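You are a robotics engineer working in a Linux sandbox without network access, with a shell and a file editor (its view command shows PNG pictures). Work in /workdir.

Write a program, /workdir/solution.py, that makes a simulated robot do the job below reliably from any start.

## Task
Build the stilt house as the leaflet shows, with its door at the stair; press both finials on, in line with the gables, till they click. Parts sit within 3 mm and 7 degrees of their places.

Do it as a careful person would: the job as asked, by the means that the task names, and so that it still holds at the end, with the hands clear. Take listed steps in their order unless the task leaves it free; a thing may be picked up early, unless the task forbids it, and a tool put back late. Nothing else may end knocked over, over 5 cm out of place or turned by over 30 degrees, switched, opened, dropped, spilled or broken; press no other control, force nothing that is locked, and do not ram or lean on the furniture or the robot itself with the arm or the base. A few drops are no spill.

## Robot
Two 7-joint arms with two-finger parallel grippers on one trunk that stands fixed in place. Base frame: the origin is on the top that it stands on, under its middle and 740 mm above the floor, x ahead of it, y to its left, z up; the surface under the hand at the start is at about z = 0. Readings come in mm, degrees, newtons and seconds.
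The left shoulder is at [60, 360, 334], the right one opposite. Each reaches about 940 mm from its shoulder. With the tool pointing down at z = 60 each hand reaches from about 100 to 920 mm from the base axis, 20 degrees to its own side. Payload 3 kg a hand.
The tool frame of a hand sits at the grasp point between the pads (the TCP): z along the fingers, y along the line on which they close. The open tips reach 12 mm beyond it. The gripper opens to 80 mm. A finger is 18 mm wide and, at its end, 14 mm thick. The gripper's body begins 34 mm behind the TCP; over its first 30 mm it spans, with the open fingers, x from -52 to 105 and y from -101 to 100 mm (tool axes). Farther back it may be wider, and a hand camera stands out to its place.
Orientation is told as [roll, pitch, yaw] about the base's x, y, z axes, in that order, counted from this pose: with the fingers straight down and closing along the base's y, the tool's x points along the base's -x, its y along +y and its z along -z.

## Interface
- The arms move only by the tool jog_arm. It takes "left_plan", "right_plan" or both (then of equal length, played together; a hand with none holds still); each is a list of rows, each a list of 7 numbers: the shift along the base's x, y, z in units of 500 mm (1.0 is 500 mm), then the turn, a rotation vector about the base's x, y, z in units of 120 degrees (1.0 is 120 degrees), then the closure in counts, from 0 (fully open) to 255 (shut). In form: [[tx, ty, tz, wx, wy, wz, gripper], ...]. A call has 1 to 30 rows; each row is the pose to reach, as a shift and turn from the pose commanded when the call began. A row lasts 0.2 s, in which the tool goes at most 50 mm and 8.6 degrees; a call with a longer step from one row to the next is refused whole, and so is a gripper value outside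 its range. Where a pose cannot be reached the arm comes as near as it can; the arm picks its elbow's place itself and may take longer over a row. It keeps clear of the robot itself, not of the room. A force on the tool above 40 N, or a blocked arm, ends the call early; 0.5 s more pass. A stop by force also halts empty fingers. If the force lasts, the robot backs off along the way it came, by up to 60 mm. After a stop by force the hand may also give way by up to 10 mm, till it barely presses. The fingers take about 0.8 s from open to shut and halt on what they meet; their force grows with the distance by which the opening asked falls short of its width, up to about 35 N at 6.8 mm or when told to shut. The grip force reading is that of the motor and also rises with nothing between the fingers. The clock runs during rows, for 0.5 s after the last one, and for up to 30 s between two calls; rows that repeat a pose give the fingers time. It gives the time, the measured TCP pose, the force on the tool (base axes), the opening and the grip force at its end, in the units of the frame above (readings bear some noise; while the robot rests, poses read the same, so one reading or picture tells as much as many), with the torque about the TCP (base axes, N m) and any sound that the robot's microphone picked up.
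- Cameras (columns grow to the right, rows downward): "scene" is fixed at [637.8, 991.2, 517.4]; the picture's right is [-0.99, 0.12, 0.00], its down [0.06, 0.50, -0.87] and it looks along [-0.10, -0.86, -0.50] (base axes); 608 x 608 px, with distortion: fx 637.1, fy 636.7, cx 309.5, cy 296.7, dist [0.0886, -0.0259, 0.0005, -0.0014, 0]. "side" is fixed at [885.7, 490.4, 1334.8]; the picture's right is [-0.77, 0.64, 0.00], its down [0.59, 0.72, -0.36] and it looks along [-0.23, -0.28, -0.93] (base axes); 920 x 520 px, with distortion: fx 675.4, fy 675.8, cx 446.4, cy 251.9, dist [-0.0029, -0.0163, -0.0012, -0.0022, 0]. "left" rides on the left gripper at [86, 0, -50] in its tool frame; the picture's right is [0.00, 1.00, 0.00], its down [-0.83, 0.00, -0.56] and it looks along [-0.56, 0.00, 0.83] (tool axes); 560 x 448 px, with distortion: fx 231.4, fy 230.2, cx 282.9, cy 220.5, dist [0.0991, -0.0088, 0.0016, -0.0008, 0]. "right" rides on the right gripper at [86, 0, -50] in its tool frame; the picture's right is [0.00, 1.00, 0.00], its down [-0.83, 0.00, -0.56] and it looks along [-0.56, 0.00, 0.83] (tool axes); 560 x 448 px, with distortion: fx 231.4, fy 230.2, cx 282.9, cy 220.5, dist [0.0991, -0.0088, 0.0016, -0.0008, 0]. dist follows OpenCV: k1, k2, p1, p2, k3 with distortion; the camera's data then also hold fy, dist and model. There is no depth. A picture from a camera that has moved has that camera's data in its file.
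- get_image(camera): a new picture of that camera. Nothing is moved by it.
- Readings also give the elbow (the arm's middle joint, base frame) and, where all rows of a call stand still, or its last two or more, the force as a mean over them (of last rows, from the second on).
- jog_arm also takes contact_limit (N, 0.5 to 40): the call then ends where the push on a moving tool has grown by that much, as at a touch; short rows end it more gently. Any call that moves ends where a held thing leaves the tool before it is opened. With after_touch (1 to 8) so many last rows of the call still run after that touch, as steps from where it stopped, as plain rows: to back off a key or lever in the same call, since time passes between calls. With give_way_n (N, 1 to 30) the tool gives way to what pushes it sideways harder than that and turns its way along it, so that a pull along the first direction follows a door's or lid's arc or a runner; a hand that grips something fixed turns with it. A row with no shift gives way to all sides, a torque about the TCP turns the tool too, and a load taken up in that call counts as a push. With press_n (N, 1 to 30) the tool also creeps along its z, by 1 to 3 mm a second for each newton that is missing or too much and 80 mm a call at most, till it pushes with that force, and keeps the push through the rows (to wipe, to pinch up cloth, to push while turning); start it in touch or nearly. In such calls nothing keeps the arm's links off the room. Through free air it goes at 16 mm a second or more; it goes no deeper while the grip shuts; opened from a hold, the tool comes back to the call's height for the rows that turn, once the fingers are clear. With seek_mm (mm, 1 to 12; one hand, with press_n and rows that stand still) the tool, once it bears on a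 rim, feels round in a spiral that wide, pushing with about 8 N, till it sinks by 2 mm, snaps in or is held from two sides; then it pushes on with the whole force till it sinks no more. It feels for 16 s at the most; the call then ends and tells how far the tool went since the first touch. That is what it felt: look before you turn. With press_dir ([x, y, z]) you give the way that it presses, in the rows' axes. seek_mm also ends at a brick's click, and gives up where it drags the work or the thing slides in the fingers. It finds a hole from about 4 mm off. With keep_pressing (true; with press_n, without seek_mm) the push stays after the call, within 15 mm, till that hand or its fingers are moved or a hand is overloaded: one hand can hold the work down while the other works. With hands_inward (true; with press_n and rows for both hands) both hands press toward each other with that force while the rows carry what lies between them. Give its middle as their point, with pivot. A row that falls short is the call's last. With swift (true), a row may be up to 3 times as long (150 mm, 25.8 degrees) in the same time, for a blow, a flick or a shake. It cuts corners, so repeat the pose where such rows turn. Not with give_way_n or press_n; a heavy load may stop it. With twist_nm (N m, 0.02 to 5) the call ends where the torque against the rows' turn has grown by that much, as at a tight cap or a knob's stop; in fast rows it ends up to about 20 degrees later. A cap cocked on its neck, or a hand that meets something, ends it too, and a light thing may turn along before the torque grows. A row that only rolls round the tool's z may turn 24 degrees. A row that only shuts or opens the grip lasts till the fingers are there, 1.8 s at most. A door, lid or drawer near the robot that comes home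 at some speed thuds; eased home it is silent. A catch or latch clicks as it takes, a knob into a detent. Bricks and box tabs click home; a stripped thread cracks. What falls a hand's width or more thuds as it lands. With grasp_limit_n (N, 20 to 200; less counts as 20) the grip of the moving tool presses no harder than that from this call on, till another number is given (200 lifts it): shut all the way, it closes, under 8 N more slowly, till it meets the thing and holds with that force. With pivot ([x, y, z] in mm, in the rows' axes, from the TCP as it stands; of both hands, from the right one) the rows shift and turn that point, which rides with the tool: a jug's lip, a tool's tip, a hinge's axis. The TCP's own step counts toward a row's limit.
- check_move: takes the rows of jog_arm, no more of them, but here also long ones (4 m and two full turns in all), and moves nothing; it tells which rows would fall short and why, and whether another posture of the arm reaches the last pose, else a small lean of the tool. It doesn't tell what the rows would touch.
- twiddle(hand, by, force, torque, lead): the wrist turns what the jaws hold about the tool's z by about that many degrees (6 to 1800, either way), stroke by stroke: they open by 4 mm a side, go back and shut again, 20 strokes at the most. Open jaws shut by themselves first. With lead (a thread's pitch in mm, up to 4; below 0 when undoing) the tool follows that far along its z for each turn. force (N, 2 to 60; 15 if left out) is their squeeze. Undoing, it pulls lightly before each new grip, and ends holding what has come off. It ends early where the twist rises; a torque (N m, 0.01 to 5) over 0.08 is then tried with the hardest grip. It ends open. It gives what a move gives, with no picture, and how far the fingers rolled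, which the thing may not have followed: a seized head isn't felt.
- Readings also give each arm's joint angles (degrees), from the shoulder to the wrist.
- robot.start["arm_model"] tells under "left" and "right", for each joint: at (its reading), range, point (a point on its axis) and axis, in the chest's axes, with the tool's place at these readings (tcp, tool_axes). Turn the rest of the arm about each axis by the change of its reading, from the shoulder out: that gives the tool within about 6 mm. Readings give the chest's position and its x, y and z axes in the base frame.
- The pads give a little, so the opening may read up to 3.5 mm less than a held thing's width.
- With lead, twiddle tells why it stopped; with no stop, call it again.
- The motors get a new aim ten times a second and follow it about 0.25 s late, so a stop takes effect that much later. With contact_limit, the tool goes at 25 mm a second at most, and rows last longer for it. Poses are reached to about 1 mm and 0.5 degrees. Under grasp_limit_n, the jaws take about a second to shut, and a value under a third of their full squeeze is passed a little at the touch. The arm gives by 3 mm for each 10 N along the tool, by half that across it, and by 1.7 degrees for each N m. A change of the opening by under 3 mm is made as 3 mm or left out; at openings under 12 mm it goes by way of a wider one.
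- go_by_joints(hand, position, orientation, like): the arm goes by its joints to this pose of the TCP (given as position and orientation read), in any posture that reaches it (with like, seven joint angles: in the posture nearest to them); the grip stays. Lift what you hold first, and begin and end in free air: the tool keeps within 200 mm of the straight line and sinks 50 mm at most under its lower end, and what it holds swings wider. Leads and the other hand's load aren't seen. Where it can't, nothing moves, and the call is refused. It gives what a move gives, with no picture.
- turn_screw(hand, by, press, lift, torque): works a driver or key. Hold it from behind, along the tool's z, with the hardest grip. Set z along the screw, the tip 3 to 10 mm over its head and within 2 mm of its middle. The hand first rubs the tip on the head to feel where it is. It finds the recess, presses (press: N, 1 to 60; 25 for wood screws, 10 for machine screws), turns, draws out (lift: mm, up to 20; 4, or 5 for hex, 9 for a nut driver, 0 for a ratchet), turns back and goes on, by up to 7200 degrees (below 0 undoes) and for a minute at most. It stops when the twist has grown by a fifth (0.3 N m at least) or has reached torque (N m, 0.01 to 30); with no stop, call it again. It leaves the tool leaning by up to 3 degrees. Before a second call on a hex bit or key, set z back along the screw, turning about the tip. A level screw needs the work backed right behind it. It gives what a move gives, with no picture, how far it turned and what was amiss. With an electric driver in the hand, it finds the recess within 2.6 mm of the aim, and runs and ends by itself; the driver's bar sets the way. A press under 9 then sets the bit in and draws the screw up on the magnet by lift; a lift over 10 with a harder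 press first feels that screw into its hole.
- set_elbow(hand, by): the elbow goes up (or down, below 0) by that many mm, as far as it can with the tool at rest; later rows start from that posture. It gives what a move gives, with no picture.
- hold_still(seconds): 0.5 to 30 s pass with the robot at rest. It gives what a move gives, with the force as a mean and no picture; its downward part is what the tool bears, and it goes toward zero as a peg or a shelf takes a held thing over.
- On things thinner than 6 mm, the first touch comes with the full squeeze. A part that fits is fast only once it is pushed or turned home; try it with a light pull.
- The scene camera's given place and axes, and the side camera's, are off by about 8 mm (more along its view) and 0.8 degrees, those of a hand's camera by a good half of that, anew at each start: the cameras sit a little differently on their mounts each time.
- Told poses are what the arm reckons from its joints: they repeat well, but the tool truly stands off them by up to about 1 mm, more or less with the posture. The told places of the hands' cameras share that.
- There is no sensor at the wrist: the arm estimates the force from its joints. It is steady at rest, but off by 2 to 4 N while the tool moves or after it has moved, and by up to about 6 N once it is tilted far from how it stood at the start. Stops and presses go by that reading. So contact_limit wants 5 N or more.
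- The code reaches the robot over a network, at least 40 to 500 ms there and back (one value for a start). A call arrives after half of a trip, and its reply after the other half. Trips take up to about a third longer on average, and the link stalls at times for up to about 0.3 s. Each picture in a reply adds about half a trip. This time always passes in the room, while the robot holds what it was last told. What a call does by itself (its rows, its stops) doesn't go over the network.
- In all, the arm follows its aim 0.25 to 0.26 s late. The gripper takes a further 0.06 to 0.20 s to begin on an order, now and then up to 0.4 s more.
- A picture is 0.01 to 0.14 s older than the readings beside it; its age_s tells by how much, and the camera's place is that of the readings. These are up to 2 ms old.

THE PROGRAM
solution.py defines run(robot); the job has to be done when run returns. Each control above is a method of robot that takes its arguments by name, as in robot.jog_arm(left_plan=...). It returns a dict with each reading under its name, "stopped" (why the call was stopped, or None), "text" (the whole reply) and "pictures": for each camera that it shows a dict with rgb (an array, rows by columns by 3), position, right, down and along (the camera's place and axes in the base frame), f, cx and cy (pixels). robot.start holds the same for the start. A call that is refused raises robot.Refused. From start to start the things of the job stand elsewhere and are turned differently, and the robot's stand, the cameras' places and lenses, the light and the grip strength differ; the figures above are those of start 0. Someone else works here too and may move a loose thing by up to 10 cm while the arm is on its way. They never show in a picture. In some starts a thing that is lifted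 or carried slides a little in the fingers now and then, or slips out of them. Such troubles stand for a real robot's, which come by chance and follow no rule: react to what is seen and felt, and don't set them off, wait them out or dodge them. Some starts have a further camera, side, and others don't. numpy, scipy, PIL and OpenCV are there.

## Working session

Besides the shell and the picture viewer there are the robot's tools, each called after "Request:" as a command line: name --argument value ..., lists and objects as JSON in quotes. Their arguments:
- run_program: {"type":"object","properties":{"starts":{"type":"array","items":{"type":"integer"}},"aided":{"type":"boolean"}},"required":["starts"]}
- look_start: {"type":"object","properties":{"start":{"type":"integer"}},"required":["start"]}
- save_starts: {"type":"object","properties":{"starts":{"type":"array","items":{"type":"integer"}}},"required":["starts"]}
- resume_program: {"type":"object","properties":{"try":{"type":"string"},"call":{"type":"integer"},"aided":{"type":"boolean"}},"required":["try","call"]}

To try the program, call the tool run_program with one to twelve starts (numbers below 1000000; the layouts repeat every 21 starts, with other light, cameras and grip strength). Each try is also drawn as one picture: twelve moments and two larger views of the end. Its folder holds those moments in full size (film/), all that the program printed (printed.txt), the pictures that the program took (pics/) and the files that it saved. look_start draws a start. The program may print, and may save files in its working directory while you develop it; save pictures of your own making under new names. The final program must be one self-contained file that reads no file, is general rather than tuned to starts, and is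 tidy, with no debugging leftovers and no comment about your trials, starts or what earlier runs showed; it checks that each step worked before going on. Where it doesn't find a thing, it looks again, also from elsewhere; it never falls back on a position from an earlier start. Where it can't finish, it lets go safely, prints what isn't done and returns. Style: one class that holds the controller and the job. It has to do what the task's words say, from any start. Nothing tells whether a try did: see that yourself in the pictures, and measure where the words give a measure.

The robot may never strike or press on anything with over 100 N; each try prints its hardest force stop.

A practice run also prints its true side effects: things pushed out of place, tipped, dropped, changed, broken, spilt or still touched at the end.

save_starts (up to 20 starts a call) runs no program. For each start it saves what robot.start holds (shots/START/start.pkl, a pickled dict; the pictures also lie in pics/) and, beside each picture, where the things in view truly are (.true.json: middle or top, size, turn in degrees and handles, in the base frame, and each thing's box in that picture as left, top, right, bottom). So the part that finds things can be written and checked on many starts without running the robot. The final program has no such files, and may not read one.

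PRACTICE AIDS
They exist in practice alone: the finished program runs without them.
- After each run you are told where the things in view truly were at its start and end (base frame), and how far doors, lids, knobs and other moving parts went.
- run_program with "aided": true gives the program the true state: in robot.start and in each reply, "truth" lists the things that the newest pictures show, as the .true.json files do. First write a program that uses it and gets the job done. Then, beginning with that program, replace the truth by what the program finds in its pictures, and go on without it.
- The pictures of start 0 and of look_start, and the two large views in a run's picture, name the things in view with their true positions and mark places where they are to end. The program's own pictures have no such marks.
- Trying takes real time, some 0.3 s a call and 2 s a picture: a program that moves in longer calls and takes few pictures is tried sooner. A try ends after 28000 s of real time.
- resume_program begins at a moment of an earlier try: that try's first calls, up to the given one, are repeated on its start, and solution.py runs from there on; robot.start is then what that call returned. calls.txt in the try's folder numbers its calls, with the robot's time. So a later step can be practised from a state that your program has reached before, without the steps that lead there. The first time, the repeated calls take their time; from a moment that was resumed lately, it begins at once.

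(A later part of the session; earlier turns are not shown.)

View /workdir/v/a.png

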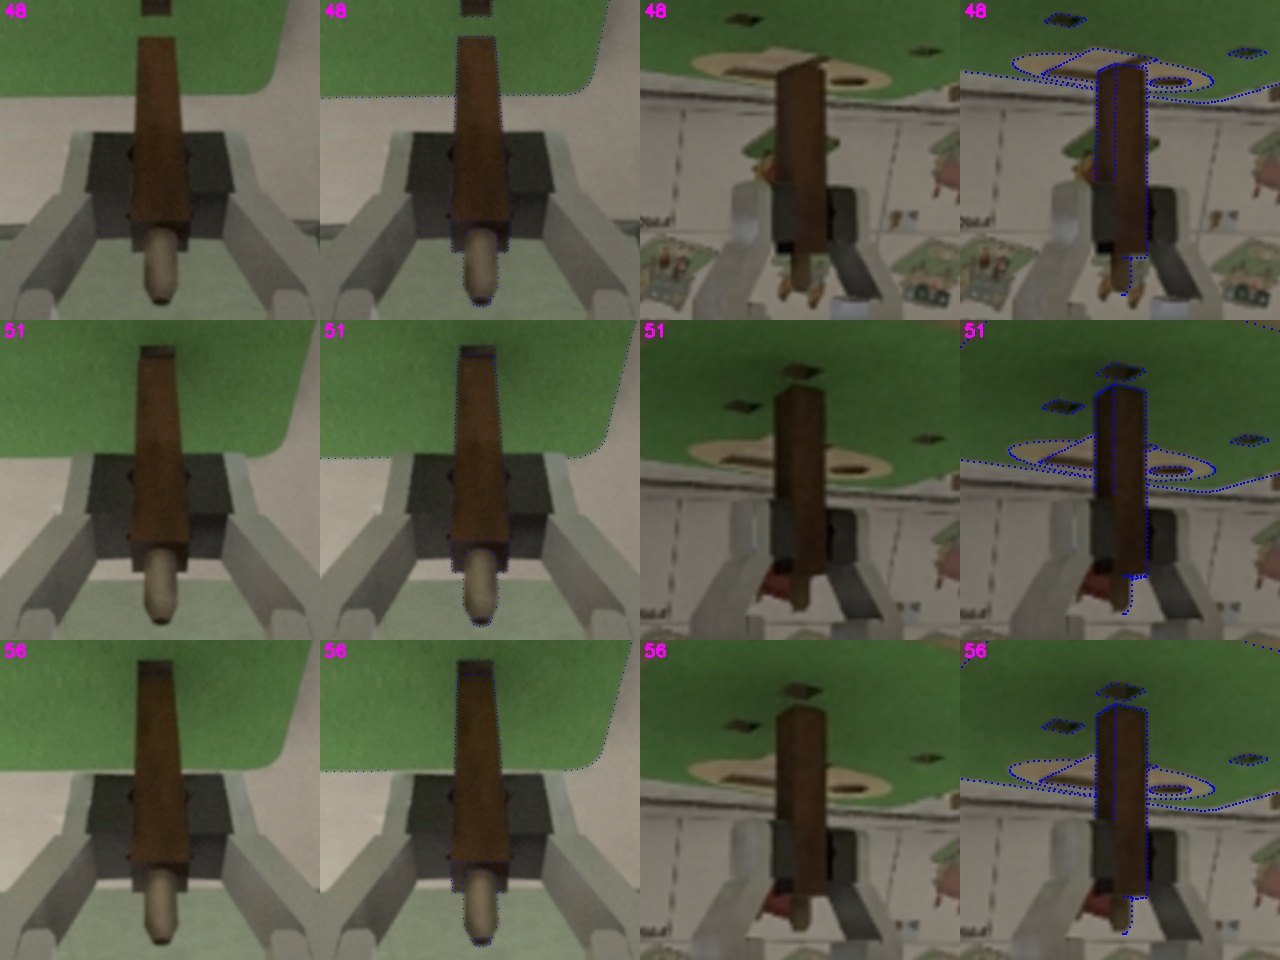

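```bash
cd /workdir/dev; cat > /tmp/e2.py <<'E'
import sys; sys.path.insert(0,'/workdir/dev')
from ed import *
sub('p0','''    # The ranges of hue and of saturation, where the table counts as white.
    TINTS = {"any": (0, 0, 1, 0), "grey": (-60, 300, 0, 0.14), "pale": (28, 65, 0.12, 0.33),
             "green": (80, 135, 0.2, 1), "teal": (140, 195, 0.2, 1), "red": (-12, 12, 0.4, 1),
             "brown": (8, 31, 0.28, 0.8), "tan": (30, 39.5, 0.3, 0.55), "yellow": (38.5, 52, 0.36, 1)}
''','''    # The ranges of hue and of saturation, and the most brightness, where the table counts as white.
    TINTS = {"any": (0, 0, 1, 0, 0), "grey": (-60, 300, 0, 0.16, 2), "pale": (28, 65, 0.12, 0.33, 2),
             "green": (80, 135, 0.2, 1, 2), "teal": (140, 195, 0.2, 1, 2), "red": (-12, 12, 0.4, 1, 2),
             "clay": (8, 31, 0.28, 0.9, 2), "brown": (14, 62, 0.35, 0.8, 0.55),
             "tan": (30, 39.5, 0.3, 0.55, 2), "yellow": (38, 52, 0.36, 1, 2)}
''')
sub('p2','''lambda _, normal: "brown" if abs(normal[2]) < 0.9 else "any",
                               self.on_top([self.oval(0, 0, 8)], 33), colour="brown",''','''lambda _, normal: "clay" if abs(normal[2]) < 0.9 else "any",
                               self.on_top([self.oval(0, 0, 8)], 33), colour="clay",''')
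sub('p6','''            hue = (hue + 60) % 360 - 60
            tints = [(low <= hue) & (hue <= high) & (pale <= saturation) & (saturation <= deep)
                     for low, high, pale, deep in self.TINTS.values()]
''','''            hue, brightness = (hue + 60) % 360 - 60, value / np.percentile(value, 80)
            tints = [(low <= hue) & (hue <= high) & (pale <= saturation) & (saturation <= deep)
                     & (brightness <= most) for low, high, pale, deep, most in self.TINTS.values()]
''')
sub('p6','''        alike = [thing for thing in self.things if shape.colour == "grey"
                 or colour in thing.shape.colours or thing.kind in ("leaflet", "roof")]
''','''        alike = [thing for thing in self.things if shape.colour == "grey"
                 or colour in thing.shape.colours or thing.kind in ("leaflet", "roof", "gable")]
''')
sub('p6','''                poses = np.vstack([poses, self.scattered(np.repeat(poses, 40, 0), spread * scale)])
''','''                middles = np.repeat(poses @ self.pose(shape.middle), brood, axis=0)
                poses = np.vstack([poses, self.scattered(middles, spread * scale) @ self.pose(-shape.middle)])
''')
sub('p6','def narrow_down(self, shape, poses, views, things, spread):','def narrow_down(self, shape, poses, views, things, spread, brood=40):')
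sub('p5','[self.spread(6, 1.5)] * len(eyes)','[self.spread((6, 6, 12), 1.5)] * len(eyes)')
sub('p4','''        self.clicked |= "click" in reply["text"]
''','''        self.clicked |= any(sound in reply["text"] for sound in ("snap", "click"))
''')
E
python /tmp/e2.py; grep -n "stopped" /workdir/runs/016_start0/printed.txt; python - <<'E'
import sys; sys.path.insert(0,'/workdir/dev')
from rp import *
run,R,SN=records('016_start0')
for n in (42,43): print(R[n][1]); print(R[n][2]['text']); print([k for k in R[n][2]])
run,R,SN=records('016_start1')
print(R[364][2].keys(), R[364][2].get('heard'))
E
```

```text
7:   [43] jog_arm stopped=stopped in row 6 (right hand): the held thing left the tool; the commanded pose is now the measured one
{'right_plan': [[0.0, 0.0, 0.0, 0.0, 0.0, 0.0, 255]]}
clock: 106.8
left_position: [708.8, 181.9, 136.5]
left_orientation: [-0.7, -44.2, -129.7]
left_wrist_force: [-0.7, 2.2, -0.3]
left_mean force: [-0.69, 2.18, -0.33]
left_torque: [-0.44, -0.03, 0.16]
left_gripper_width: 79.9
left_grip_force: 0.1
left_joint angles: [0.0, 52.5, 8.3, 70.1, 28.8, 85.8, -132.8]
left_elbow: [360.0, 348.1, 461.8]
right_position: [592.3, -246.1, 56.2]
right_orientation: [0.0, 0.2, -179.8]
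right_wrist_force: [0.3, 1.3, -0.2]
right_mean force: [0.23, 1.1, -0.33]
right_torque: [-0.1, 0.1, 0.02]
right_gripper_width: 11.8
right_grip_force: 35.4
right_joint angles: [2.4, 27.8, 8.7, 127.4, -9.7, 25.2, -161.2]
right_elbow: [278.9, -337.8, 574.9]
right joints allow a turn about the tool's z of: [330.0, -80.0]
chest position: [0.0, 0.0, 334.0]
chest axes: [[1.0, 0.0, 0.0], [0.0, 1.0, 0.0], [0.0, 0.0, 1.0]]
['stopped', 'text', 'clock', 'left_position', 'left_orientation', 'left_wrist_force', 'left_mean force', 'left_torque', 'left_gripper_width', 'left_grip_force', 'left_joint angles', 'left_elbow', 'right_position', 'right_orientation', 'right_wrist_force', 'right_mean force', 'right_torque', 'right_gripper_width', 'right_grip_force', 'right_joint angles', 'right_elbow', "right joints allow a turn about the tool's z of", 'chest position', 'chest axes', 'pictures']
{'right_plan': [[0.0, 0.0, 0.0075, 0.0, 0.0, 0.0, 255], [0.0, 0.0, 0.015, 0.0, 0.0, 0.0, 255], [0.0, 0.0, 0.0225, 0.0, 0.0, 0.0, 255], [0.0, 0.0, 0.03, 0.0, 0.0, 0.0, 255], [0.0, 0.0, 0.055, 0.0, 0.0, 0.0, 255], [0.0, 0.0, 0.08, 0.0, 0.0, 0.0, 255]]}
clock: 109.1
left_position: [708.8, 181.8, 136.4]
left_orientation: [-0.7, -44.2, -129.7]
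left_wrist_force: [-0.7, 2.2, -0.4]
left_torque: [-0.42, -0.04, 0.16]
left_gripper_width: 79.9
left_grip_force: 0.0
left_joint angles: [0.0, 52.5, 8.3, 70.1, 28.8, 85.8, -132.8]
left_elbow: [360.0, 348.1, 461.8]
right_position: [592.9, -245.5, 96.7]
right_orientation: [0.1, 0.2, -179.8]
right_wrist_force: [0.7, 1.4, -1.1]
right_torque: [-0.12, 0.0, -0.14]
right_gripper_width: 0.0
right_grip_force: 26.7
right_joint angles: [1.0, 22.3, 10.5, 128.3, -8.2, 29.8, -162.2]
right_elbow: [255.1, -340.9, 595.1]
right joints allow a turn about the tool's z of: [330.0, -80.0]
chest position: [0.0, 0.0, 334.0]
chest axes: [[1.0, 0.0, 0.0], [0.0, 1.0, 0.0], [0.0, 0.0, 1.0]]
stopped in row 6 (right hand): the held thing left the tool; the commanded pose is now the measured one
['stopped', 'text', 'clock', 'left_position', 'left_orientation', 'left_wrist_force', 'left_torque', 'left_gripper_width', 'left_grip_force', 'left_joint angles', 'left_elbow', 'right_position', 'right_orientation', 'right_wrist_force', 'right_torque', 'right_gripper_width', 'right_grip_force', 'right_joint angles', 'right_elbow', "right joints allow a turn about the tool's z of", 'chest position', 'chest axes', 'stopped in row 6 (right hand)', 'pictures']
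dict_keys(['stopped', 'text', 'clock', 'left_position', 'left_orientation', 'left_wrist_force', 'left_mean force', 'left_torque', 'left_gripper_width', 'left_grip_force', 'left_joint angles', 'left_elbow', 'right_position', 'right_orientation', 'right_wrist_force', 'right_mean force', 'right_torque', 'right_gripper_width', 'right_grip_force', 'right_joint angles', 'right_elbow', "left joints allow a turn about the tool's z of", 'chest position', 'chest axes', 'heard', 'pictures']) snap
```

```bash
cd /workdir/dev; cat > /tmp/a5.py <<'E'
import sys; sys.path.insert(0,'/workdir/dev')
from rp import *
run,R,SN=records('016_start1')
b=from_state(pickle.load(open(run+'/cp_421.pkl','rb')),START(R))
V=views_between(b,R,1,421)
b.things=[]
def box(c,l,w,z0,z1): 
    t=NS(kind='x',shape=b.make_shape([b.prism(b.rectangle(0,0,l,w),z0,z1)],lambda *_:'pale',step=2.5),pose=b.pose((*c,0)),seat=None); return t
T=eval(sys.argv[1]); b.things=T
ims=[draw(b,V[n],[t for t in T if (t.pose[1,3]<-200)==(k==0)],crop=[t for t in T if (t.pose[1,3]<-200)==(k==0)],size=620,pad=8) for n,k in eval(sys.argv[2])]
mosaic(ims,'/workdir/v/a.png',cols=2)
print([(n,v.arm.name[0],v.tool[:3,3].round()) for n,v in V.items() if v.arm.name=='right'][:40])
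E
python /tmp/a5.py "[box((520,-245),186,26,0,18),box((520,-245),206,40,0,4),box((530.5,-110),220,104,0,16),box((530.5,-110),240,140,0,4)]" "[(118,0),(229,0),(229,1),(4,1)]"
```

```text
[(2, 'r', array([ 447., -179.,  308.])), (4, 'r', array([ 522., -261.,  300.])), (6, 'r', array([ 621., -176.,  303.])), (28, 'r', array([517.,  76., 166.])), (30, 'r', array([511.,  25., 157.])), (32, 'r', array([509.,  76., 165.])), (40, 'r', array([ 594., -244.,   96.])), (47, 'r', array([564., 119.,  96.])), (50, 'r', array([565., 119.,  74.])), (55, 'r', array([566., 119.,  75.])), (69, 'r', array([564., 119., 105.])), (75, 'r', array([ 545., -245.,   96.])), (82, 'r', array([564.,  31.,  96.])), (85, 'r', array([563.,  32.,  76.])), (91, 'r', array([564.,  32.,  96.])), (97, 'r', array([ 496., -244.,   96.])), (104, 'r', array([523., 119.,  96.])), (107, 'r', array([522., 120.,  76.])), (113, 'r', array([522., 119., 106.])), (118, 'r', array([ 450., -244.,   95.])), (124, 'r', array([522.,  32.,  96.])), (127, 'r', array([522.,  31.,  75.])), (133, 'r', array([522.,  32., 105.])), (152, 'r', array([649., -52., 239.])), (155, 'r', array([649., -52., 239.])), (161, 'r', array([649., -52., 239.])), (165, 'r', array([ 559., -154.,   98.])), (171, 'r', array([577.,  30., 156.])), (174, 'r', array([579.,  30., 131.])), (180, 'r', array([578.,  29., 156.])), (186, 'r', array([ 614., -154.,   88.])), (194, 'r', array([508.,  30., 156.])), (197, 'r', array([507.,  31., 131.])), (203, 'r', array([508.,  30., 155.])), (216, 'r', array([611., -51., 218.])), (219, 'r', array([612., -51., 218.])), (225, 'r', array([612., -51., 218.])), (229, 'r', array([ 448., -110.,  136.])), (235, 'r', array([542.,  15., 224.])), (238, 'r', array([544.,  15., 159.]))]
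```

View /workdir/v/a.png

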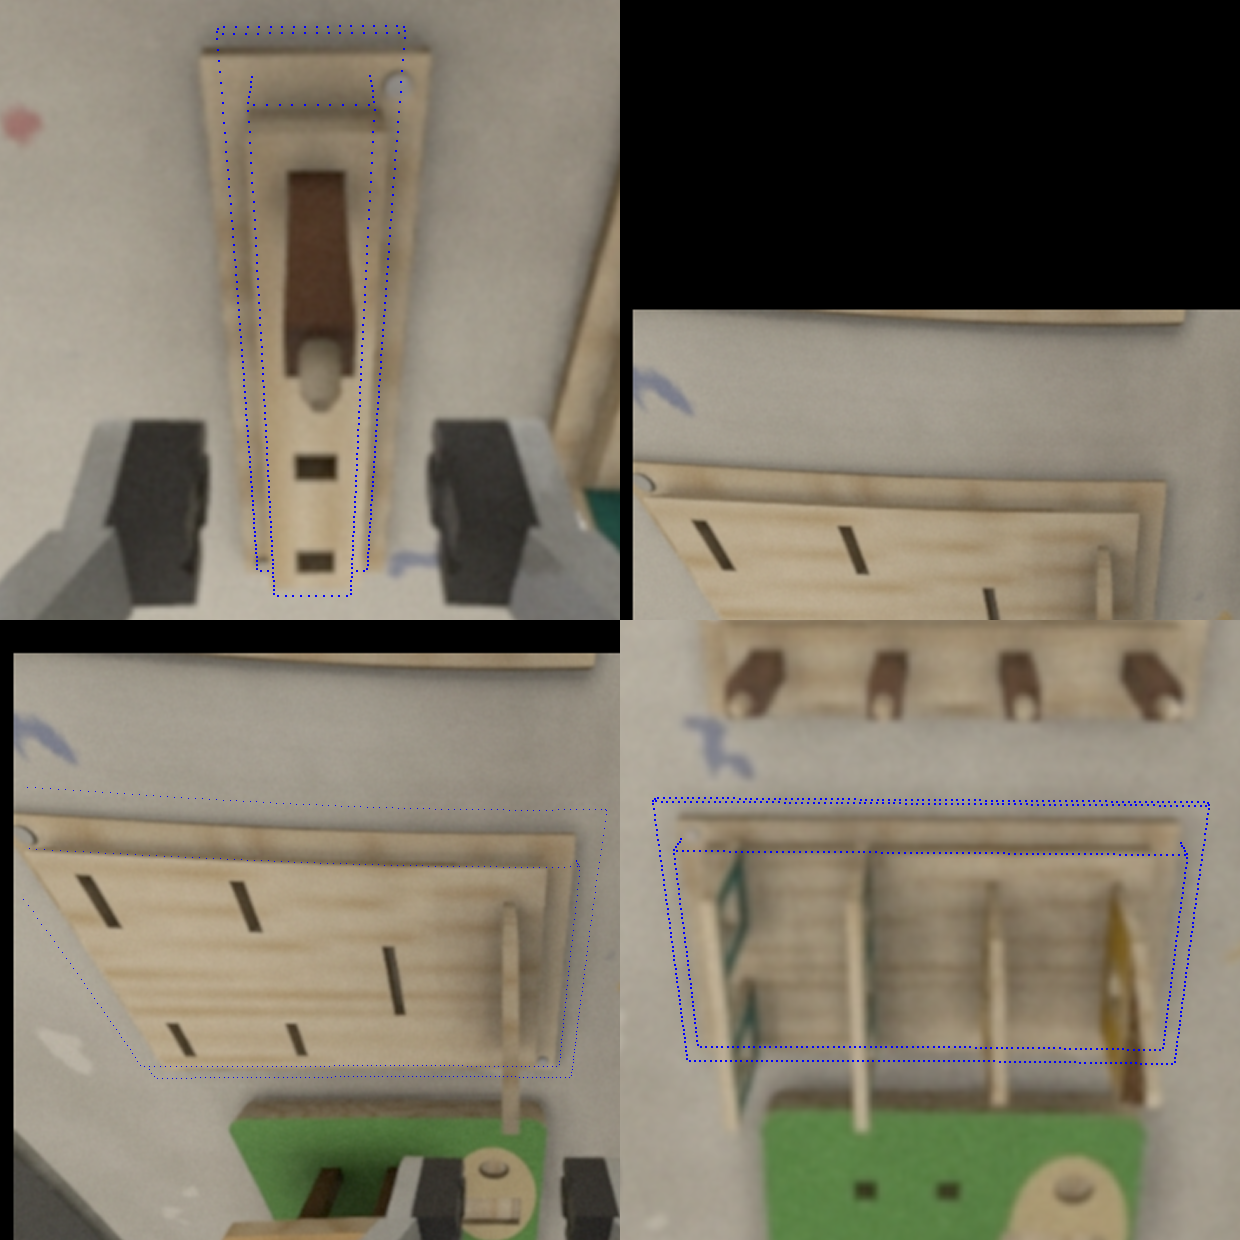

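```bash
cd /workdir/dev; python /tmp/a5.py "[box((520,-245),178,28,0,18),box((520,-245),198,48,0,4),box((530.5,-110),197,104,0,16),box((530.5,-110),217,124,0,4)]" "[(118,0),(40,0),(229,1),(186,1)]" >/dev/null
```

```text
(no output)
```

View /workdir/v/a.png

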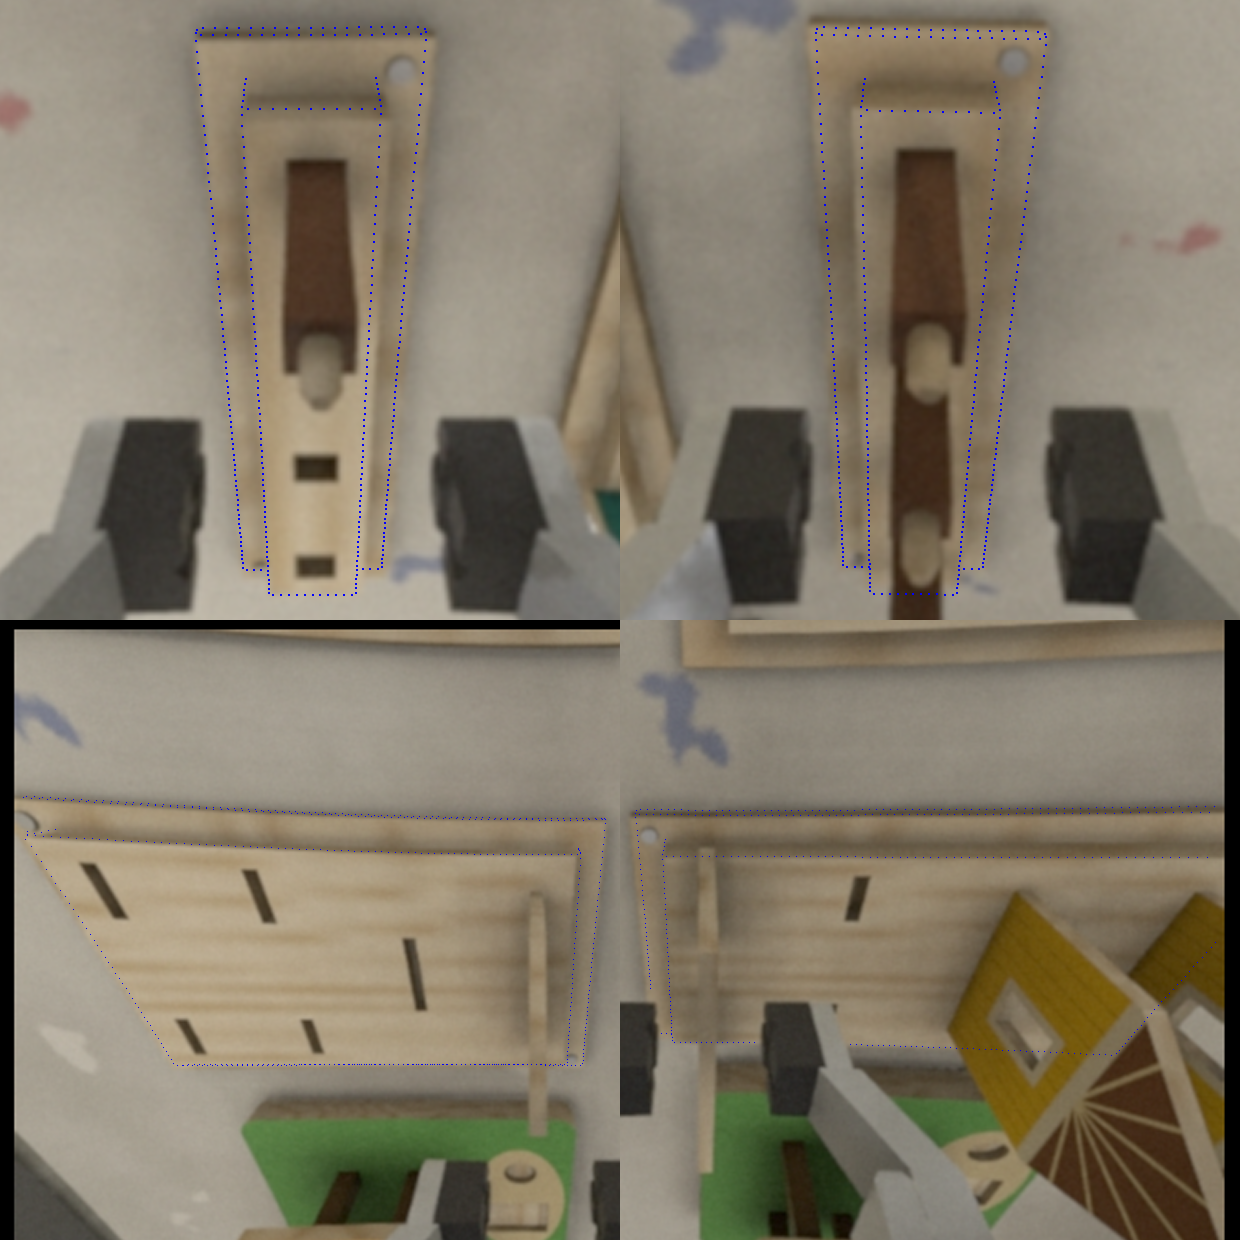

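```bash
cd /workdir/dev; cat > /tmp/e3.py <<'E'
import sys; sys.path.insert(0,'/workdir/dev')
from ed import *
sub('p4','''self.clicked |= any(sound in reply["text"] for sound in ("snap", "click"))''','''self.clicked |= any(sound in str(reply.get("heard")) for sound in ("snap", "click"))''')
sub('p2','''                "stilt rack": self.rack_shape(30, 30, -6, 12),
                "wall rack": self.rack_shape(104, 55, -16, 0)}''','''                "stilt rack": self.rack_shape(178, 30, 18), "wall rack": self.rack_shape(197, 104, 16)}''')
method('p2','rack_shape','''
    def rack_shape(self, length, width, height):
        solids = [self.prism(self.rectangle(0, 0, length, width), 4, height),
                  self.prism(self.rectangle(0, 0, length + 20, width + 20), 0, 4)]
        return self.make_shape(solids, lambda *_: "pale", step=2)
''')
sub('p0','''    RACKS = ("stilt rack", "wall rack")
''','''    RACKS = {"wall rack": ("window wall", "door wall", "gable", "gable"), "stilt rack": ("stilt",) * 4}
    FIXTURES = (*RACKS, "leaflet")
''')
sub('p2','''        triangles = hull.points[hull.simplices]
        areas = norm(np.cross(*(triangles[:, k] - triangles[:, 0] for k in (1, 2))), axis=1)
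        faces = self.random.choice(len(areas), int(hull.area / step ** 2), p=areas / areas.sum())
        shares = self.random.dirichlet((1, 1, 1), len(faces))
        points = np.einsum("nk,nkd->nd", shares, triangles[faces])
''','''        faces = self.some_faces(hull, int(hull.area / step ** 2))
        shares = self.random.dirichlet((1, 1, 1), len(faces))
        points = np.einsum("nk,nkd->nd", shares, hull.points[hull.simplices[faces]])
''')
sub('p2','''    def outer_skin(''','''    def some_faces(self, hull, count):
        """Faces of a solid, drawn by lot in keeping with their sizes."""
        triangles = hull.points[hull.simplices]
        areas = norm(np.cross(*(triangles[:, k] - triangles[:, 0] for k in (1, 2))), axis=1)
        return self.random.choice(len(areas), count, p=areas / areas.sum())

    def outer_skin(''')
method('p6','on_table','''
    @staticmethod
    def on_table(places):
        return (places[:, 0] > 80) & (places[:, 0] < 900) & (abs(places[:, 1] - 150) < 620)
''')
method('p6','clashes','''
    def may_lie(self, thing):
        """Whether a thing would rest on something without reaching into anything."""
        others, shape = self.without(self.things, [thing]), thing.shape
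        points = self.carry(thing.pose, shape.skin[:200, :3] - 2 * shape.skin[:200, 3:])
        lowest = self.carry(thing.pose, shape.corners)[:, 2].min()
        if lowest < -4 or any(self.covered(each.shape.planes, self.carry(inv(each.pose), points)).mean() > 0.22
                              for each in others):
            return False
        below = self.carry(self.raised(thing.pose, -6), shape.cloud.T)
        return lowest < 17 or any(self.covered(each.shape.planes, self.carry(inv(each.pose), below)).any()
                                  for each in others)
''')
method('p6','find','''
    def find(self, kind, views, rests, near=None, level=True):
        """The best thing of a kind that the views show and that is not known yet, with its merit.

        It lies in one of the rests, exactly so if level; near is a place and a distance from it.
        """
        shape, best, best_merit = self.shapes[kind], None, 0
        poses = np.vstack([self.guesses(shape, rests, view, 2500 if level else 7000) for view in views])
        places = poses[:, :3] @ np.append(shape.middle, 1)
        poses = poses[norm(places[:, :2] - near[0][:2], axis=1) < near[1] if near else self.on_table(places)]
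        turn = min(20, 500 / shape.radius)
        spread = self.spread((7, 7, 0), (0, 0, turn)) if level else self.spread(6, 1.3 * turn)
        for pose in self.narrow_down(shape, poses, views, self.things, spread, 40 if level else 120):
            thing = self.make_thing(kind, pose)
            self.fit(views, [([thing], self.on_level(3, 6) if level else self.spread(3, 6))], (3, 2, 2, 1.5))
            merit = self.merit(thing, views) if self.may_lie(thing) else 0
            if merit > best_merit:
                best, best_merit = thing, merit
        return best, best_merit
''')
E
python /tmp/e3.py
cat > /workdir/src/p90_stock.py <<'E'
    # ------------------------------------------------------------------ taking stock

    def look_from(self, arm, target, distance, heading, dip):
        """A view of a point from there, or None if the hand does not get there."""
        stance = self.stance(arm, self.view_pose(target, distance, heading, dip))
        return self.look(arm) if self.try_travel(arm, stance) else None

    def look_over(self, hand):
        """Views from high up of a hand's side of the table."""
        views = [self.look_from(self.arms[hand], *outlook) for outlook in self.OUTLOOKS[hand]]
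        return [view for view in views if view]

    def look_about(self, place, distance, dip, count):
        """Views of a place from some sides, by the nearer hand as far as it gets there."""
        views, taken = [], []
        for arm in sorted(self.arms.values(), key=lambda each: norm(each.points[0] - place)):
            if len(views) < count and not arm.load:
                self.keep_away(self.other(arm), place)
                side = np.sign(arm.points[0, 1])
                for heading in -side * np.array([0, 80, 160, -70, 120, 40, -35, 200]):
                    if len(views) < count and all(abs((heading - each + 180) % 360 - 180) > 35 for each in taken):
                        if view := self.look_from(arm, place, distance, heading, dip):
                            views.append(view)
                            taken.append(heading)
        return views

    def keep_away(self, arm, place):
        """Parks an arm that stands near a place."""
        balls = self.arm_balls(arm)
        if (norm(balls[:, :2] - place[:2], axis=1) - balls[:, 3]).min() < 170:
            self.park(arm)

    def first_rests(self, kind):
        """How a part is laid out for the job."""
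        heights = {"stilt": 6, "gable": 16, "window wall": 16, "door wall": 16, "finial": 8}
        return self.pose([(0, 0, heights.get(kind, 0))], (0, 90 * (kind == "finial"), 0))

    def fallen_rests(self, shape, count=2000):
        """Many ways in which a part may lie: on any side or aslant, on the table or on things."""
        hull = ConvexHull(shape.corners)
        slants = self.random.normal(size=(count, 3)) * self.random.choice((1e-3, 0.15, 0.6), (count, 1))
        downs = self.unit(hull.equations[self.some_faces(hull, count), :3] + slants)
        poses = self.pose(turn=self.unit(np.cross(downs, (0, 0, -1))) * np.degrees(np.arccos(-downs[:, 2:])))
        poses[:, 2, 3] = (self.random.choice((0, 0, 0, 0, 8, 17, 17, 17, 45, 74), count)
                          - (poses[:, 2, :3] @ shape.corners.T).min(axis=1))
        return poses

    def discover(self, kind, views):
        """Finds a thing as it is laid out; if the views do not show it, it is sought in more."""
        for more in (None, "left", "right"):
            views = views + (self.look_over(more) if more else [])
            thing, merit = self.find(kind, views, self.first_rests(kind))
            if merit > (0.1 if kind == "board" else 0.25):
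                self.things.append(thing)
                return thing
        raise RuntimeError(f"no {kind} is seen")

    def add_rack(self, kind):
        """Puts a rack under the row of parts that stand in it."""
        places = np.array([thing.pose[:2, 3] for thing in self.things if thing.kind in self.RACKS[kind]])
        x, y = np.linalg.svd(places - places.mean(axis=0))[2][0]
        pose = self.pose((*places.mean(axis=0), 0), (0, 0, np.degrees(np.arctan2(y, x))))
        self.things.append(self.make_thing(kind, pose))

    def calibrate(self, views, things, reaches):
        """Finds how both cameras sit on their mounts from things that many views share."""
        for view in views:
            view.play = 0.3
        groups = [([thing], self.on_level(4, 4)) for thing in things]
        self.fit(views, groups, reaches, eyes=list(self.arms.values()))

    def calibrate_roughly(self, views):
        """Turns each view so that it shows the board in its place, and calibrates from that."""
        pose, aligned = self.board.pose, []
        for view in views:
            merit = self.search_about(self.board, [view], pose, self.spread(10, (0, 0, 2)),
                                      self.spread(5, 1))
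            if merit > 0.45:
                camera = self.camera(view)
                view.offset = inv(camera) @ pose @ inv(self.board.pose) @ camera
                aligned.append(view)
            self.board.pose = pose
        self.calibrate(aligned, [self.board], (2, 3, 2, 2))

    def tell_walls_apart(self, views):
        """Swaps the two walls if the views suit that better."""
        walls = [thing for thing in self.things if thing.kind in ("window wall", "door wall")]
        merits = []
        for _ in range(2):
            walls[0].pose, walls[1].pose = walls[1].pose, walls[0].pose
            merits.append(sum(self.merit(wall, views) for wall in walls))
        if merits[0] > merits[1]:
            walls[0].pose, walls[1].pose = walls[1].pose, walls[0].pose

    def take_stock(self):
        """Finds the board, the leaflet and all parts, and calibrates both cameras on them."""
        sides = {hand: self.look_over(hand) for hand in ("right", "left")}
        views = sides["right"] + sides["left"]
        self.board = self.discover("board", views)
        self.calibrate_roughly(views)
        self.discover("leaflet", views)
        for rack, kinds in self.RACKS.items():
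            for kind in kinds:
                self.discover(kind, sides["right"])
            self.add_rack(rack)
        self.tell_walls_apart(sides["right"])
        for kind in ("roof", "floor", "jar", "finial", "finial", "stair"):
            self.discover(kind, sides["left"])
        for arm in self.arms.values():
            side = np.sign(arm.points[0, 1])
            near = (self.look_from(arm, self.middle(self.board), 240, -side * heading, dip)
                    for heading, dip in ((160, 75), (80, 55), (0, 70)))
            views += [view for view in near if view]
            self.park(arm)
        parts = [thing for thing in self.things if thing.kind != "leaflet"]
        self.calibrate(views, parts, (4, 3, 2, 1.5, 1.5))
        self.table = ConvexHull([self.middle(thing)[:2] for thing in parts]).equations

    # ------------------------------------------------------------------ finding a part again

    def best_place(self, thing, views, distance):
        """Where the views best show a missing part: where it was, shifted, or fallen; with the merit."""
        near, same = (self.middle(thing), distance), self.changed(thing)
        merit = self.search_about(same, views, same.pose, self.spread(2, 3), self.spread(1.5, 2))
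        found = [(same, merit)]
        rests = np.array([self.first_rests(thing.kind)[0], thing.pose])
        for level in (True, False):
            if max(merit for _, merit in found) < 0.6:
                found.append(self.find(thing.kind, views, rests, near, level))
            rests = self.fallen_rests(thing.shape)
        return max(found, key=lambda each: each[1])

    def seek(self, thing):
        """Looks for a missing part about its last place, in ever wider rings. Returns the close views."""
        place, views = np.append(self.middle(thing)[:2], 40), []
        for distance, dip, ring in ((270, 65, 200), (330, 48, 300), (420, 75, 900)):
            views += self.look_about(place, distance, dip, 3)
            found, merit = self.best_place(thing, views, ring) if views else (None, 0)
            if merit > 0.2:
                self.things.append(found)
                close = self.look_about(self.middle(found), 150 + thing.shape.radius, 60, 2)
                self.things.pop()
                found, merit = self.best_place(found, close + views[-3:], 40)
                if merit > self.LEAST_MERIT:
                    thing.pose = found.pose
                    return close + views
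        raise RuntimeError(f"the {thing.kind} is not found again")

    def check_things(self, things, views):
        """Measures things anew in views that show them; those that are not there go missing."""
        for thing in things:
            if sum(self.visible_edges(view, thing, self.things)[3].sum() for view in views) > 60:
                seen = self.changed(thing)
                self.things = self.without(self.things, [thing])
                merit = self.search_about(seen, views, seen.pose, self.spread(1.5, 2), self.spread(1.5, 2))
                self.things.append(thing)
                shift, turn = self.difference(thing.pose, seen.pose)
                if merit < 0.2 or (merit > 0.4 and (norm(shift) > 2.5 or norm(turn) > 6)):
                    self.miss(thing)

    def miss(self, thing):
        if self.holder(thing):
            self.holder(thing).load = None
        self.things = self.without(self.things, [thing])
        self.missing.append(thing)
        thing.seat = None

    def find_missing(self):
        """Finds all missing parts again, and checks what lies round about them."""
        for arm in self.arms.values():
            if self.missing and not arm.load:
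                self.back_off(arm)
        checked = []
        while self.missing:
            thing, start = self.missing[0], self.missing[0].pose
            views = self.seek(thing)
            if thing is self.board:
                for part in self.house()[1:]:
                    part.pose = thing.pose @ inv(start) @ part.pose
            self.things.append(self.missing.pop(0))
            self.settle(thing)
            checked.append(thing)
            near = [each for each in self.without(self.standing(), checked) if each.kind not in self.FIXTURES
                    and norm(self.middle(each) - self.middle(thing)) < 120 + each.shape.radius]
            self.check_things(near, views)
            checked += near

    def back_off(self, arm):
        """Takes a low hand straight up, if it is free to go."""
        way = self.leg(arm, [self.raised(arm.tool, max(0, 170 - arm.tool[2, 3]))], self.gap)
        if way:
            self.jog(arm, [stance.tool for stance in way[1:]])
E
cat > /tmp/e4.py <<'E'
import sys; sys.path.insert(0,'/workdir/dev')
from ed import *
method('p91','lose','''
    def lose(self, thing, reason):
        """Puts a thing down as missing, and ends the present attempt."""
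        self.miss(thing)
        raise RuntimeError(f"the {thing.kind} {reason}")
''')
sub('p91','''(0.02, 0.02, 0.5)))], (5, 3, 2))
        return views''','''(0.02, 0.02, 0.5)))], (5, 3, 2))
        if self.merit(self.board, views) < 0.2:
            self.lose(self.board, "is not where it was")
        return views''')
method('p91','check_seat','''
    def check_seat(self, arm, thing):
        """Measures a part that was let go, and notes whether it sits in a seat."""
        anchor, pose = self.board.pose, thing.pose
        views = self.both_views(arm)
        thing.pose = self.board.pose @ inv(anchor) @ pose
        turn = 0 if thing.kind == "jar" else 3
        self.fit(views, [([thing], self.spread(1.5, (2, 2, turn)))], (4, 3, 2, 1.5, 1.5))
        self.settle(thing)
        if self.merit(thing, views) < self.LEAST_MERIT or not thing.seat:
            self.lose(thing, "is not seen in its seat")

    def sits(self, thing, seat):
        """Whether a part sits in a seat; a finial that is still loose may be turned anyhow."""
        seen = inv(seat.base.pose @ seat.pose) @ thing.pose
        loose = seat.kind == "finial" and not seat.clicked
        turn = min(abs(self.twist(twin, seen)) for twin in thing.shape.twins)
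        return (norm(seen[:3, 3] - (0, 0, 2 * loose)) < 2.5 + loose and self.lean(seen) < 6 + 4 * loose
                and (turn < 6 or loose or seat.kind == "jar"))

    def settle(self, thing):
        thing.seat = next((seat for seat in self.seats if seat.kind == thing.kind and self.sits(thing, seat)), None)
''')
sub('p91','''                    self.release(arm, access)
                    return
''','''                    self.release(arm, access)
                    thing.pose = goal
                    return
''')
sub('p91','self.check_seat(arm, finial, finial.pose)','self.check_seat(arm, finial)')
sub('p91','''        self.release(arm, plan.place)
        self.check_seat(arm, finial, seat.base.pose @ seat.pose)''','''        seat.clicked = self.clicked
        self.release(arm, plan.place)
        finial.pose = seat.base.pose @ seat.pose @ twin
        self.check_seat(arm, finial)
        if not seat.clicked:
            raise RuntimeError("the finial does not click")''')
sub('p91','for force in (8, 12, 16, 20, 25, 30):','for force in (8, 12, 16, 20, 25, 30, 30):')
sub('p0','''        self.things, self.missing = [], []''','''        self.things, self.missing, self.seats = [], [], []''')
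sub('p92','def seats(self):','def make_seats(self):')
sub('p92','''        return [Record(kind=kind, base=self.of_kind(base)[0], entry=entry,
''','''        return [Record(kind=kind, base=self.of_kind(base)[0], entry=entry, clicked=False, mishaps=0,
''')
method('p92','fill','''
    def fill(self, seat):
        thing, plan = self.choose(seat)
        twin = self.twins(seat)[plan.index]
        if not self.holder(thing):
            self.post_watcher(thing, plan.place, seat.entry + 7, plan.pick)
            self.pick(thing, plan)
        self.travel(plan.arm, plan.place.top)
        seat.clicked = False
        self.insert(plan.arm, seat, twin)
        self.check_seat(plan.arm, thing)

    def occupant(self, seat):
        return next((thing for thing in self.things if thing.seat is seat), None)

    def open_seats(self):
        return [seat for seat in self.seats
                if not self.occupant(seat) or (seat.kind == "finial" and not seat.clicked)]

    def work_on(self, seat):
        """Does what is next for a seat. After a mishap the job goes on from how things then are."""
        try:
            if self.occupant(seat):
                self.press_on(self.occupant(seat), seat)
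            else:
                self.fill(seat)
        except RuntimeError as mishap:
            seat.mishaps += 1
            if seat.mishaps > 7:
                raise
            print(f"Trying again: {mishap}.")
        self.find_missing()

    def inspect(self):
        """Looks at the finished house from all round."""
        views = self.look_about(self.middle(self.board) + (0, 0, 90), 290, 40, 3)
        self.check_things(self.house(), views)
        self.find_missing()
''')
method('p92','build','''
    def build(self):
        self.take_stock()
        self.seats = self.make_seats()
        for _ in range(2):
            while seats := self.open_seats():
                self.work_on(seats[0])
            self.inspect()
            if not self.open_seats():
                break
        for arm in self.arms.values():
            self.park(arm)
''')
sub('dev/harness.py'.replace('dev/','/workdir/dev/'),'''_seats = B.seats
def seats(s):''','''_seats = B.make_seats
def seats(s):''')
sub('/workdir/dev/harness.py','''    return [x for x in L if not any(t.seat is x for t in s.things)][:globals().get('LIMIT', 99)]
B.seats = seats''','''    return L[:globals().get('LIMIT', 99)]
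B.make_seats = seats''')
sub('/workdir/dev/harness.py',"    s.things = [Record(**dict(t, shape=s.shapes[t['kind']])) for t in st['things']]; s.board = s.of_kind('board')[0]","    s.things = [Record(**dict(t, shape=s.shapes[t['kind']])) for t in st['things']]; s.board = s.of_kind('board')[0]; s.table = st.get('table'); s.missing = [Record(**dict(t, shape=s.shapes[t['kind']])) for t in st.get('missing', [])]")
sub('/workdir/dev/harness.py',"return dict(things=[plain(t) for t in s.things], arms=arms,","return dict(things=[plain(t) for t in s.things], missing=[plain(t) for t in s.missing], table=s.table, arms=arms,")
E
python /tmp/e4.py
cat > logs.py <<'E'
def _fill(s, seat, *a, **k): checkpoint(s, f'{s.robot.n}'); print(f'== {seat.kind} {seat.number} @call {s.robot.n} t={s.robot.clock:.0f}')
wrap('work_on', before=_fill)
def _find(s, r, c, kind, views, rests, near=None, level=True):
    print(f'{kind[:6]} {r[1]:.2f}', r[0] and s.middle(r[0]).round().astype(int), end='; ') if not near else print(f'   find level={level} {r[1]:.2f}', r[0] and (s.middle(r[0]).round(), r[0].pose[:3, 2].round(2).tolist()))
wrap('find', _find)
wrap('take_stock', lambda s, r, c: print('\neyes', *[dd(s, np.eye(4), a.eye) for a in s.arms.values()]))
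wrap('search_about', lambda s, r, *a, **k: setattr(s, 'm', r))
wrap('approach', before=lambda s, r: print(' plan', f'{r.arm.name} c{r.cost:.0f} w{r.grasp.width} lean {s.lean(r.pick.low.tool,(0,0,-1)):.0f}/{s.lean(r.place.low.tool,(0,0,-1)):.0f} open {r.pick.low.opening:.0f}/{r.place.low.opening:.0f}'))
wrap('confirm', lambda s, r, c, t, *a: print(f' [{s.robot.n}] confirm m{s.m:.2f}', dd(s, c, t.pose)), lambda s, t, *a: t.pose)
def _load(s, r, c, arm, views, base=None):
    m = s.m; s.merit(arm.load, views); print(f' [{s.robot.n}] load m{m:.2f}/{s.m:.2f}', dd(s, c[0], arm.grasp), 'base', base and dd(s, c[1], base.pose), 'vis', [int(s.visible_edges(v, arm.load, s.things)[3].sum()) for v in views])
wrap('measure_load', _load, lambda s, arm, views, base=None: (arm.grasp, base and base.pose))
wrap('lower', lambda s, r, c, arm, goal, *a: print(f' lower {r:.1f} F', arm.force, 'off', s.difference(goal, arm.tool @ arm.grasp)[0]))
wrap('put_down', lambda s, r, c, arm, pose: print(' put down', pose[:3, 3]))
wrap('check_seat', lambda s, r, c, arm, t: print(f' [{s.robot.n}] seat m{s.m:.2f}', dd(s, t.seat.base.pose @ t.seat.pose @ min(t.shape.twins, key=lambda w: abs(s.twist(t.seat.base.pose @ t.seat.pose @ w, t.pose))), t.pose)))
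wrap('jog', lambda s, r, c, arm, poses, **k: 'press_n' in k and print(f' press {k["press_n"]} F', arm.force, (arm.tool - c)[:3, 3], arm.opening, s.clicked), lambda s, arm, *a, **k: arm.tool)
def _miss(s, t): print(f' [{s.robot.n}] MISS {t.kind} by {sys._getframe(2).f_code.co_name} m{getattr(s, "m", 0):.2f} at', s.middle(t), 'held' if s.holder(t) else '')
wrap('miss', before=_miss)
wrap('find_missing', before=lambda s: s.missing and checkpoint(s, f'{s.robot.n}'))
wrap('best_place', lambda s, r, c, t, views, d: print(f'  [{s.robot.n}] best place {t.kind} m{r[1]:.2f} views {len(views)}', s.middle(r[0]), r[0].pose[:3, 2].round(2).tolist()))
wrap('inspect', before=lambda s: print(f'== inspect @call {s.robot.n} t={s.robot.clock:.0f}'))
wrap('check_things', before=lambda s, things, views: print('  check', *[f'{t.kind[:4]} {s.merit(t, views):.2f}/{sum(s.visible_edges(v, t, s.things)[3].sum() for v in views):.0f}' for t in things]))
E
cat >> harness.py <<'E'
    print('MISHAPS', [(x.kind, x.mishaps) for x in s.seats if x.mishaps], 'OPEN', [x.kind for x in s.open_seats()])
E
sed -i "s/except Exception: print(traceback.format_exc()\[-700:\])/except Exception as e: print('FAIL', e if type(e) is RuntimeError else traceback.format_exc()[-900:])/" harness.py
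cat > /tmp/e5.py <<'E'
import sys; sys.path.insert(0,'/workdir/dev')
from ed import *
sub('/workdir/dev/fake.py','''    for t in list(b.things):
        if t.kind=='stilt': b.things.append(b.make_thing('stilt rack',t.pose))
        elif t.kind in('gable','door wall','window wall'): b.things.append(b.make_thing('wall rack',t.pose))
''','''    for r in b.RACKS: b.add_rack(r)
''')
E
python /tmp/e5.py; ./build.sh dev ""; ./ff.sh 0 1 2 4
```

```text
0 29s 492s r23 p4 wind l 0/0 c37 g6 v141/370; door r 0/0 c21 g8 v142/403; jar l 20/20 c43 g5 v164/65; stai l 40/40 c114 g3 v169/50; fini l 40/50 c99 g6 v169/77; fini l 0/0 c4; fini l 20/20 c32 v240/46 ASIDE; fini l 20/70 c97 g7 v211/100; fini l 0/0 c2
1 27s 538s r26 p5 door r 0/0 c23 g8 v142/423; gabl l 0/0 c18 v115/216; jar l 20/20 c42 g5 v164/94; stai l 0/0 c1 v153/0 ASIDE; stai l 30/30 c87 g3 v266/81; fini l 40/50 c92 v172/80; fini l 0/0 c0; fini l 40/50 c96 g7 v169/81; fini l 0/0 c1
2 21s 445s r18 p3 door r 0/0 c31 g8 v142/426; jar l 20/20 c48 g5 v151/79; stai l 30/30 c85 g4 v270/58; fini l 40/50 c94 g7 v171/83; fini l 0/0 c5; fini l 40/50 c94 v171/77; fini l 0/0 c3
4 26s 518s r28 p5 wind l 10/10 c33 v120/395; door l 0/0 c27 g8 v141/441; gabl l 0/0 c20 v115/183; gabl l 0/0 c20 v115/205; jar l 40/40 c114 g2 v151/39; stai l 40/40 c115 g3 v168/72; fini l 20/70 c111 g5 v210/93; fini l 0/0 c3; fini l 40/50 c96 g7 v169/81; fini l 0/0 c2
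```

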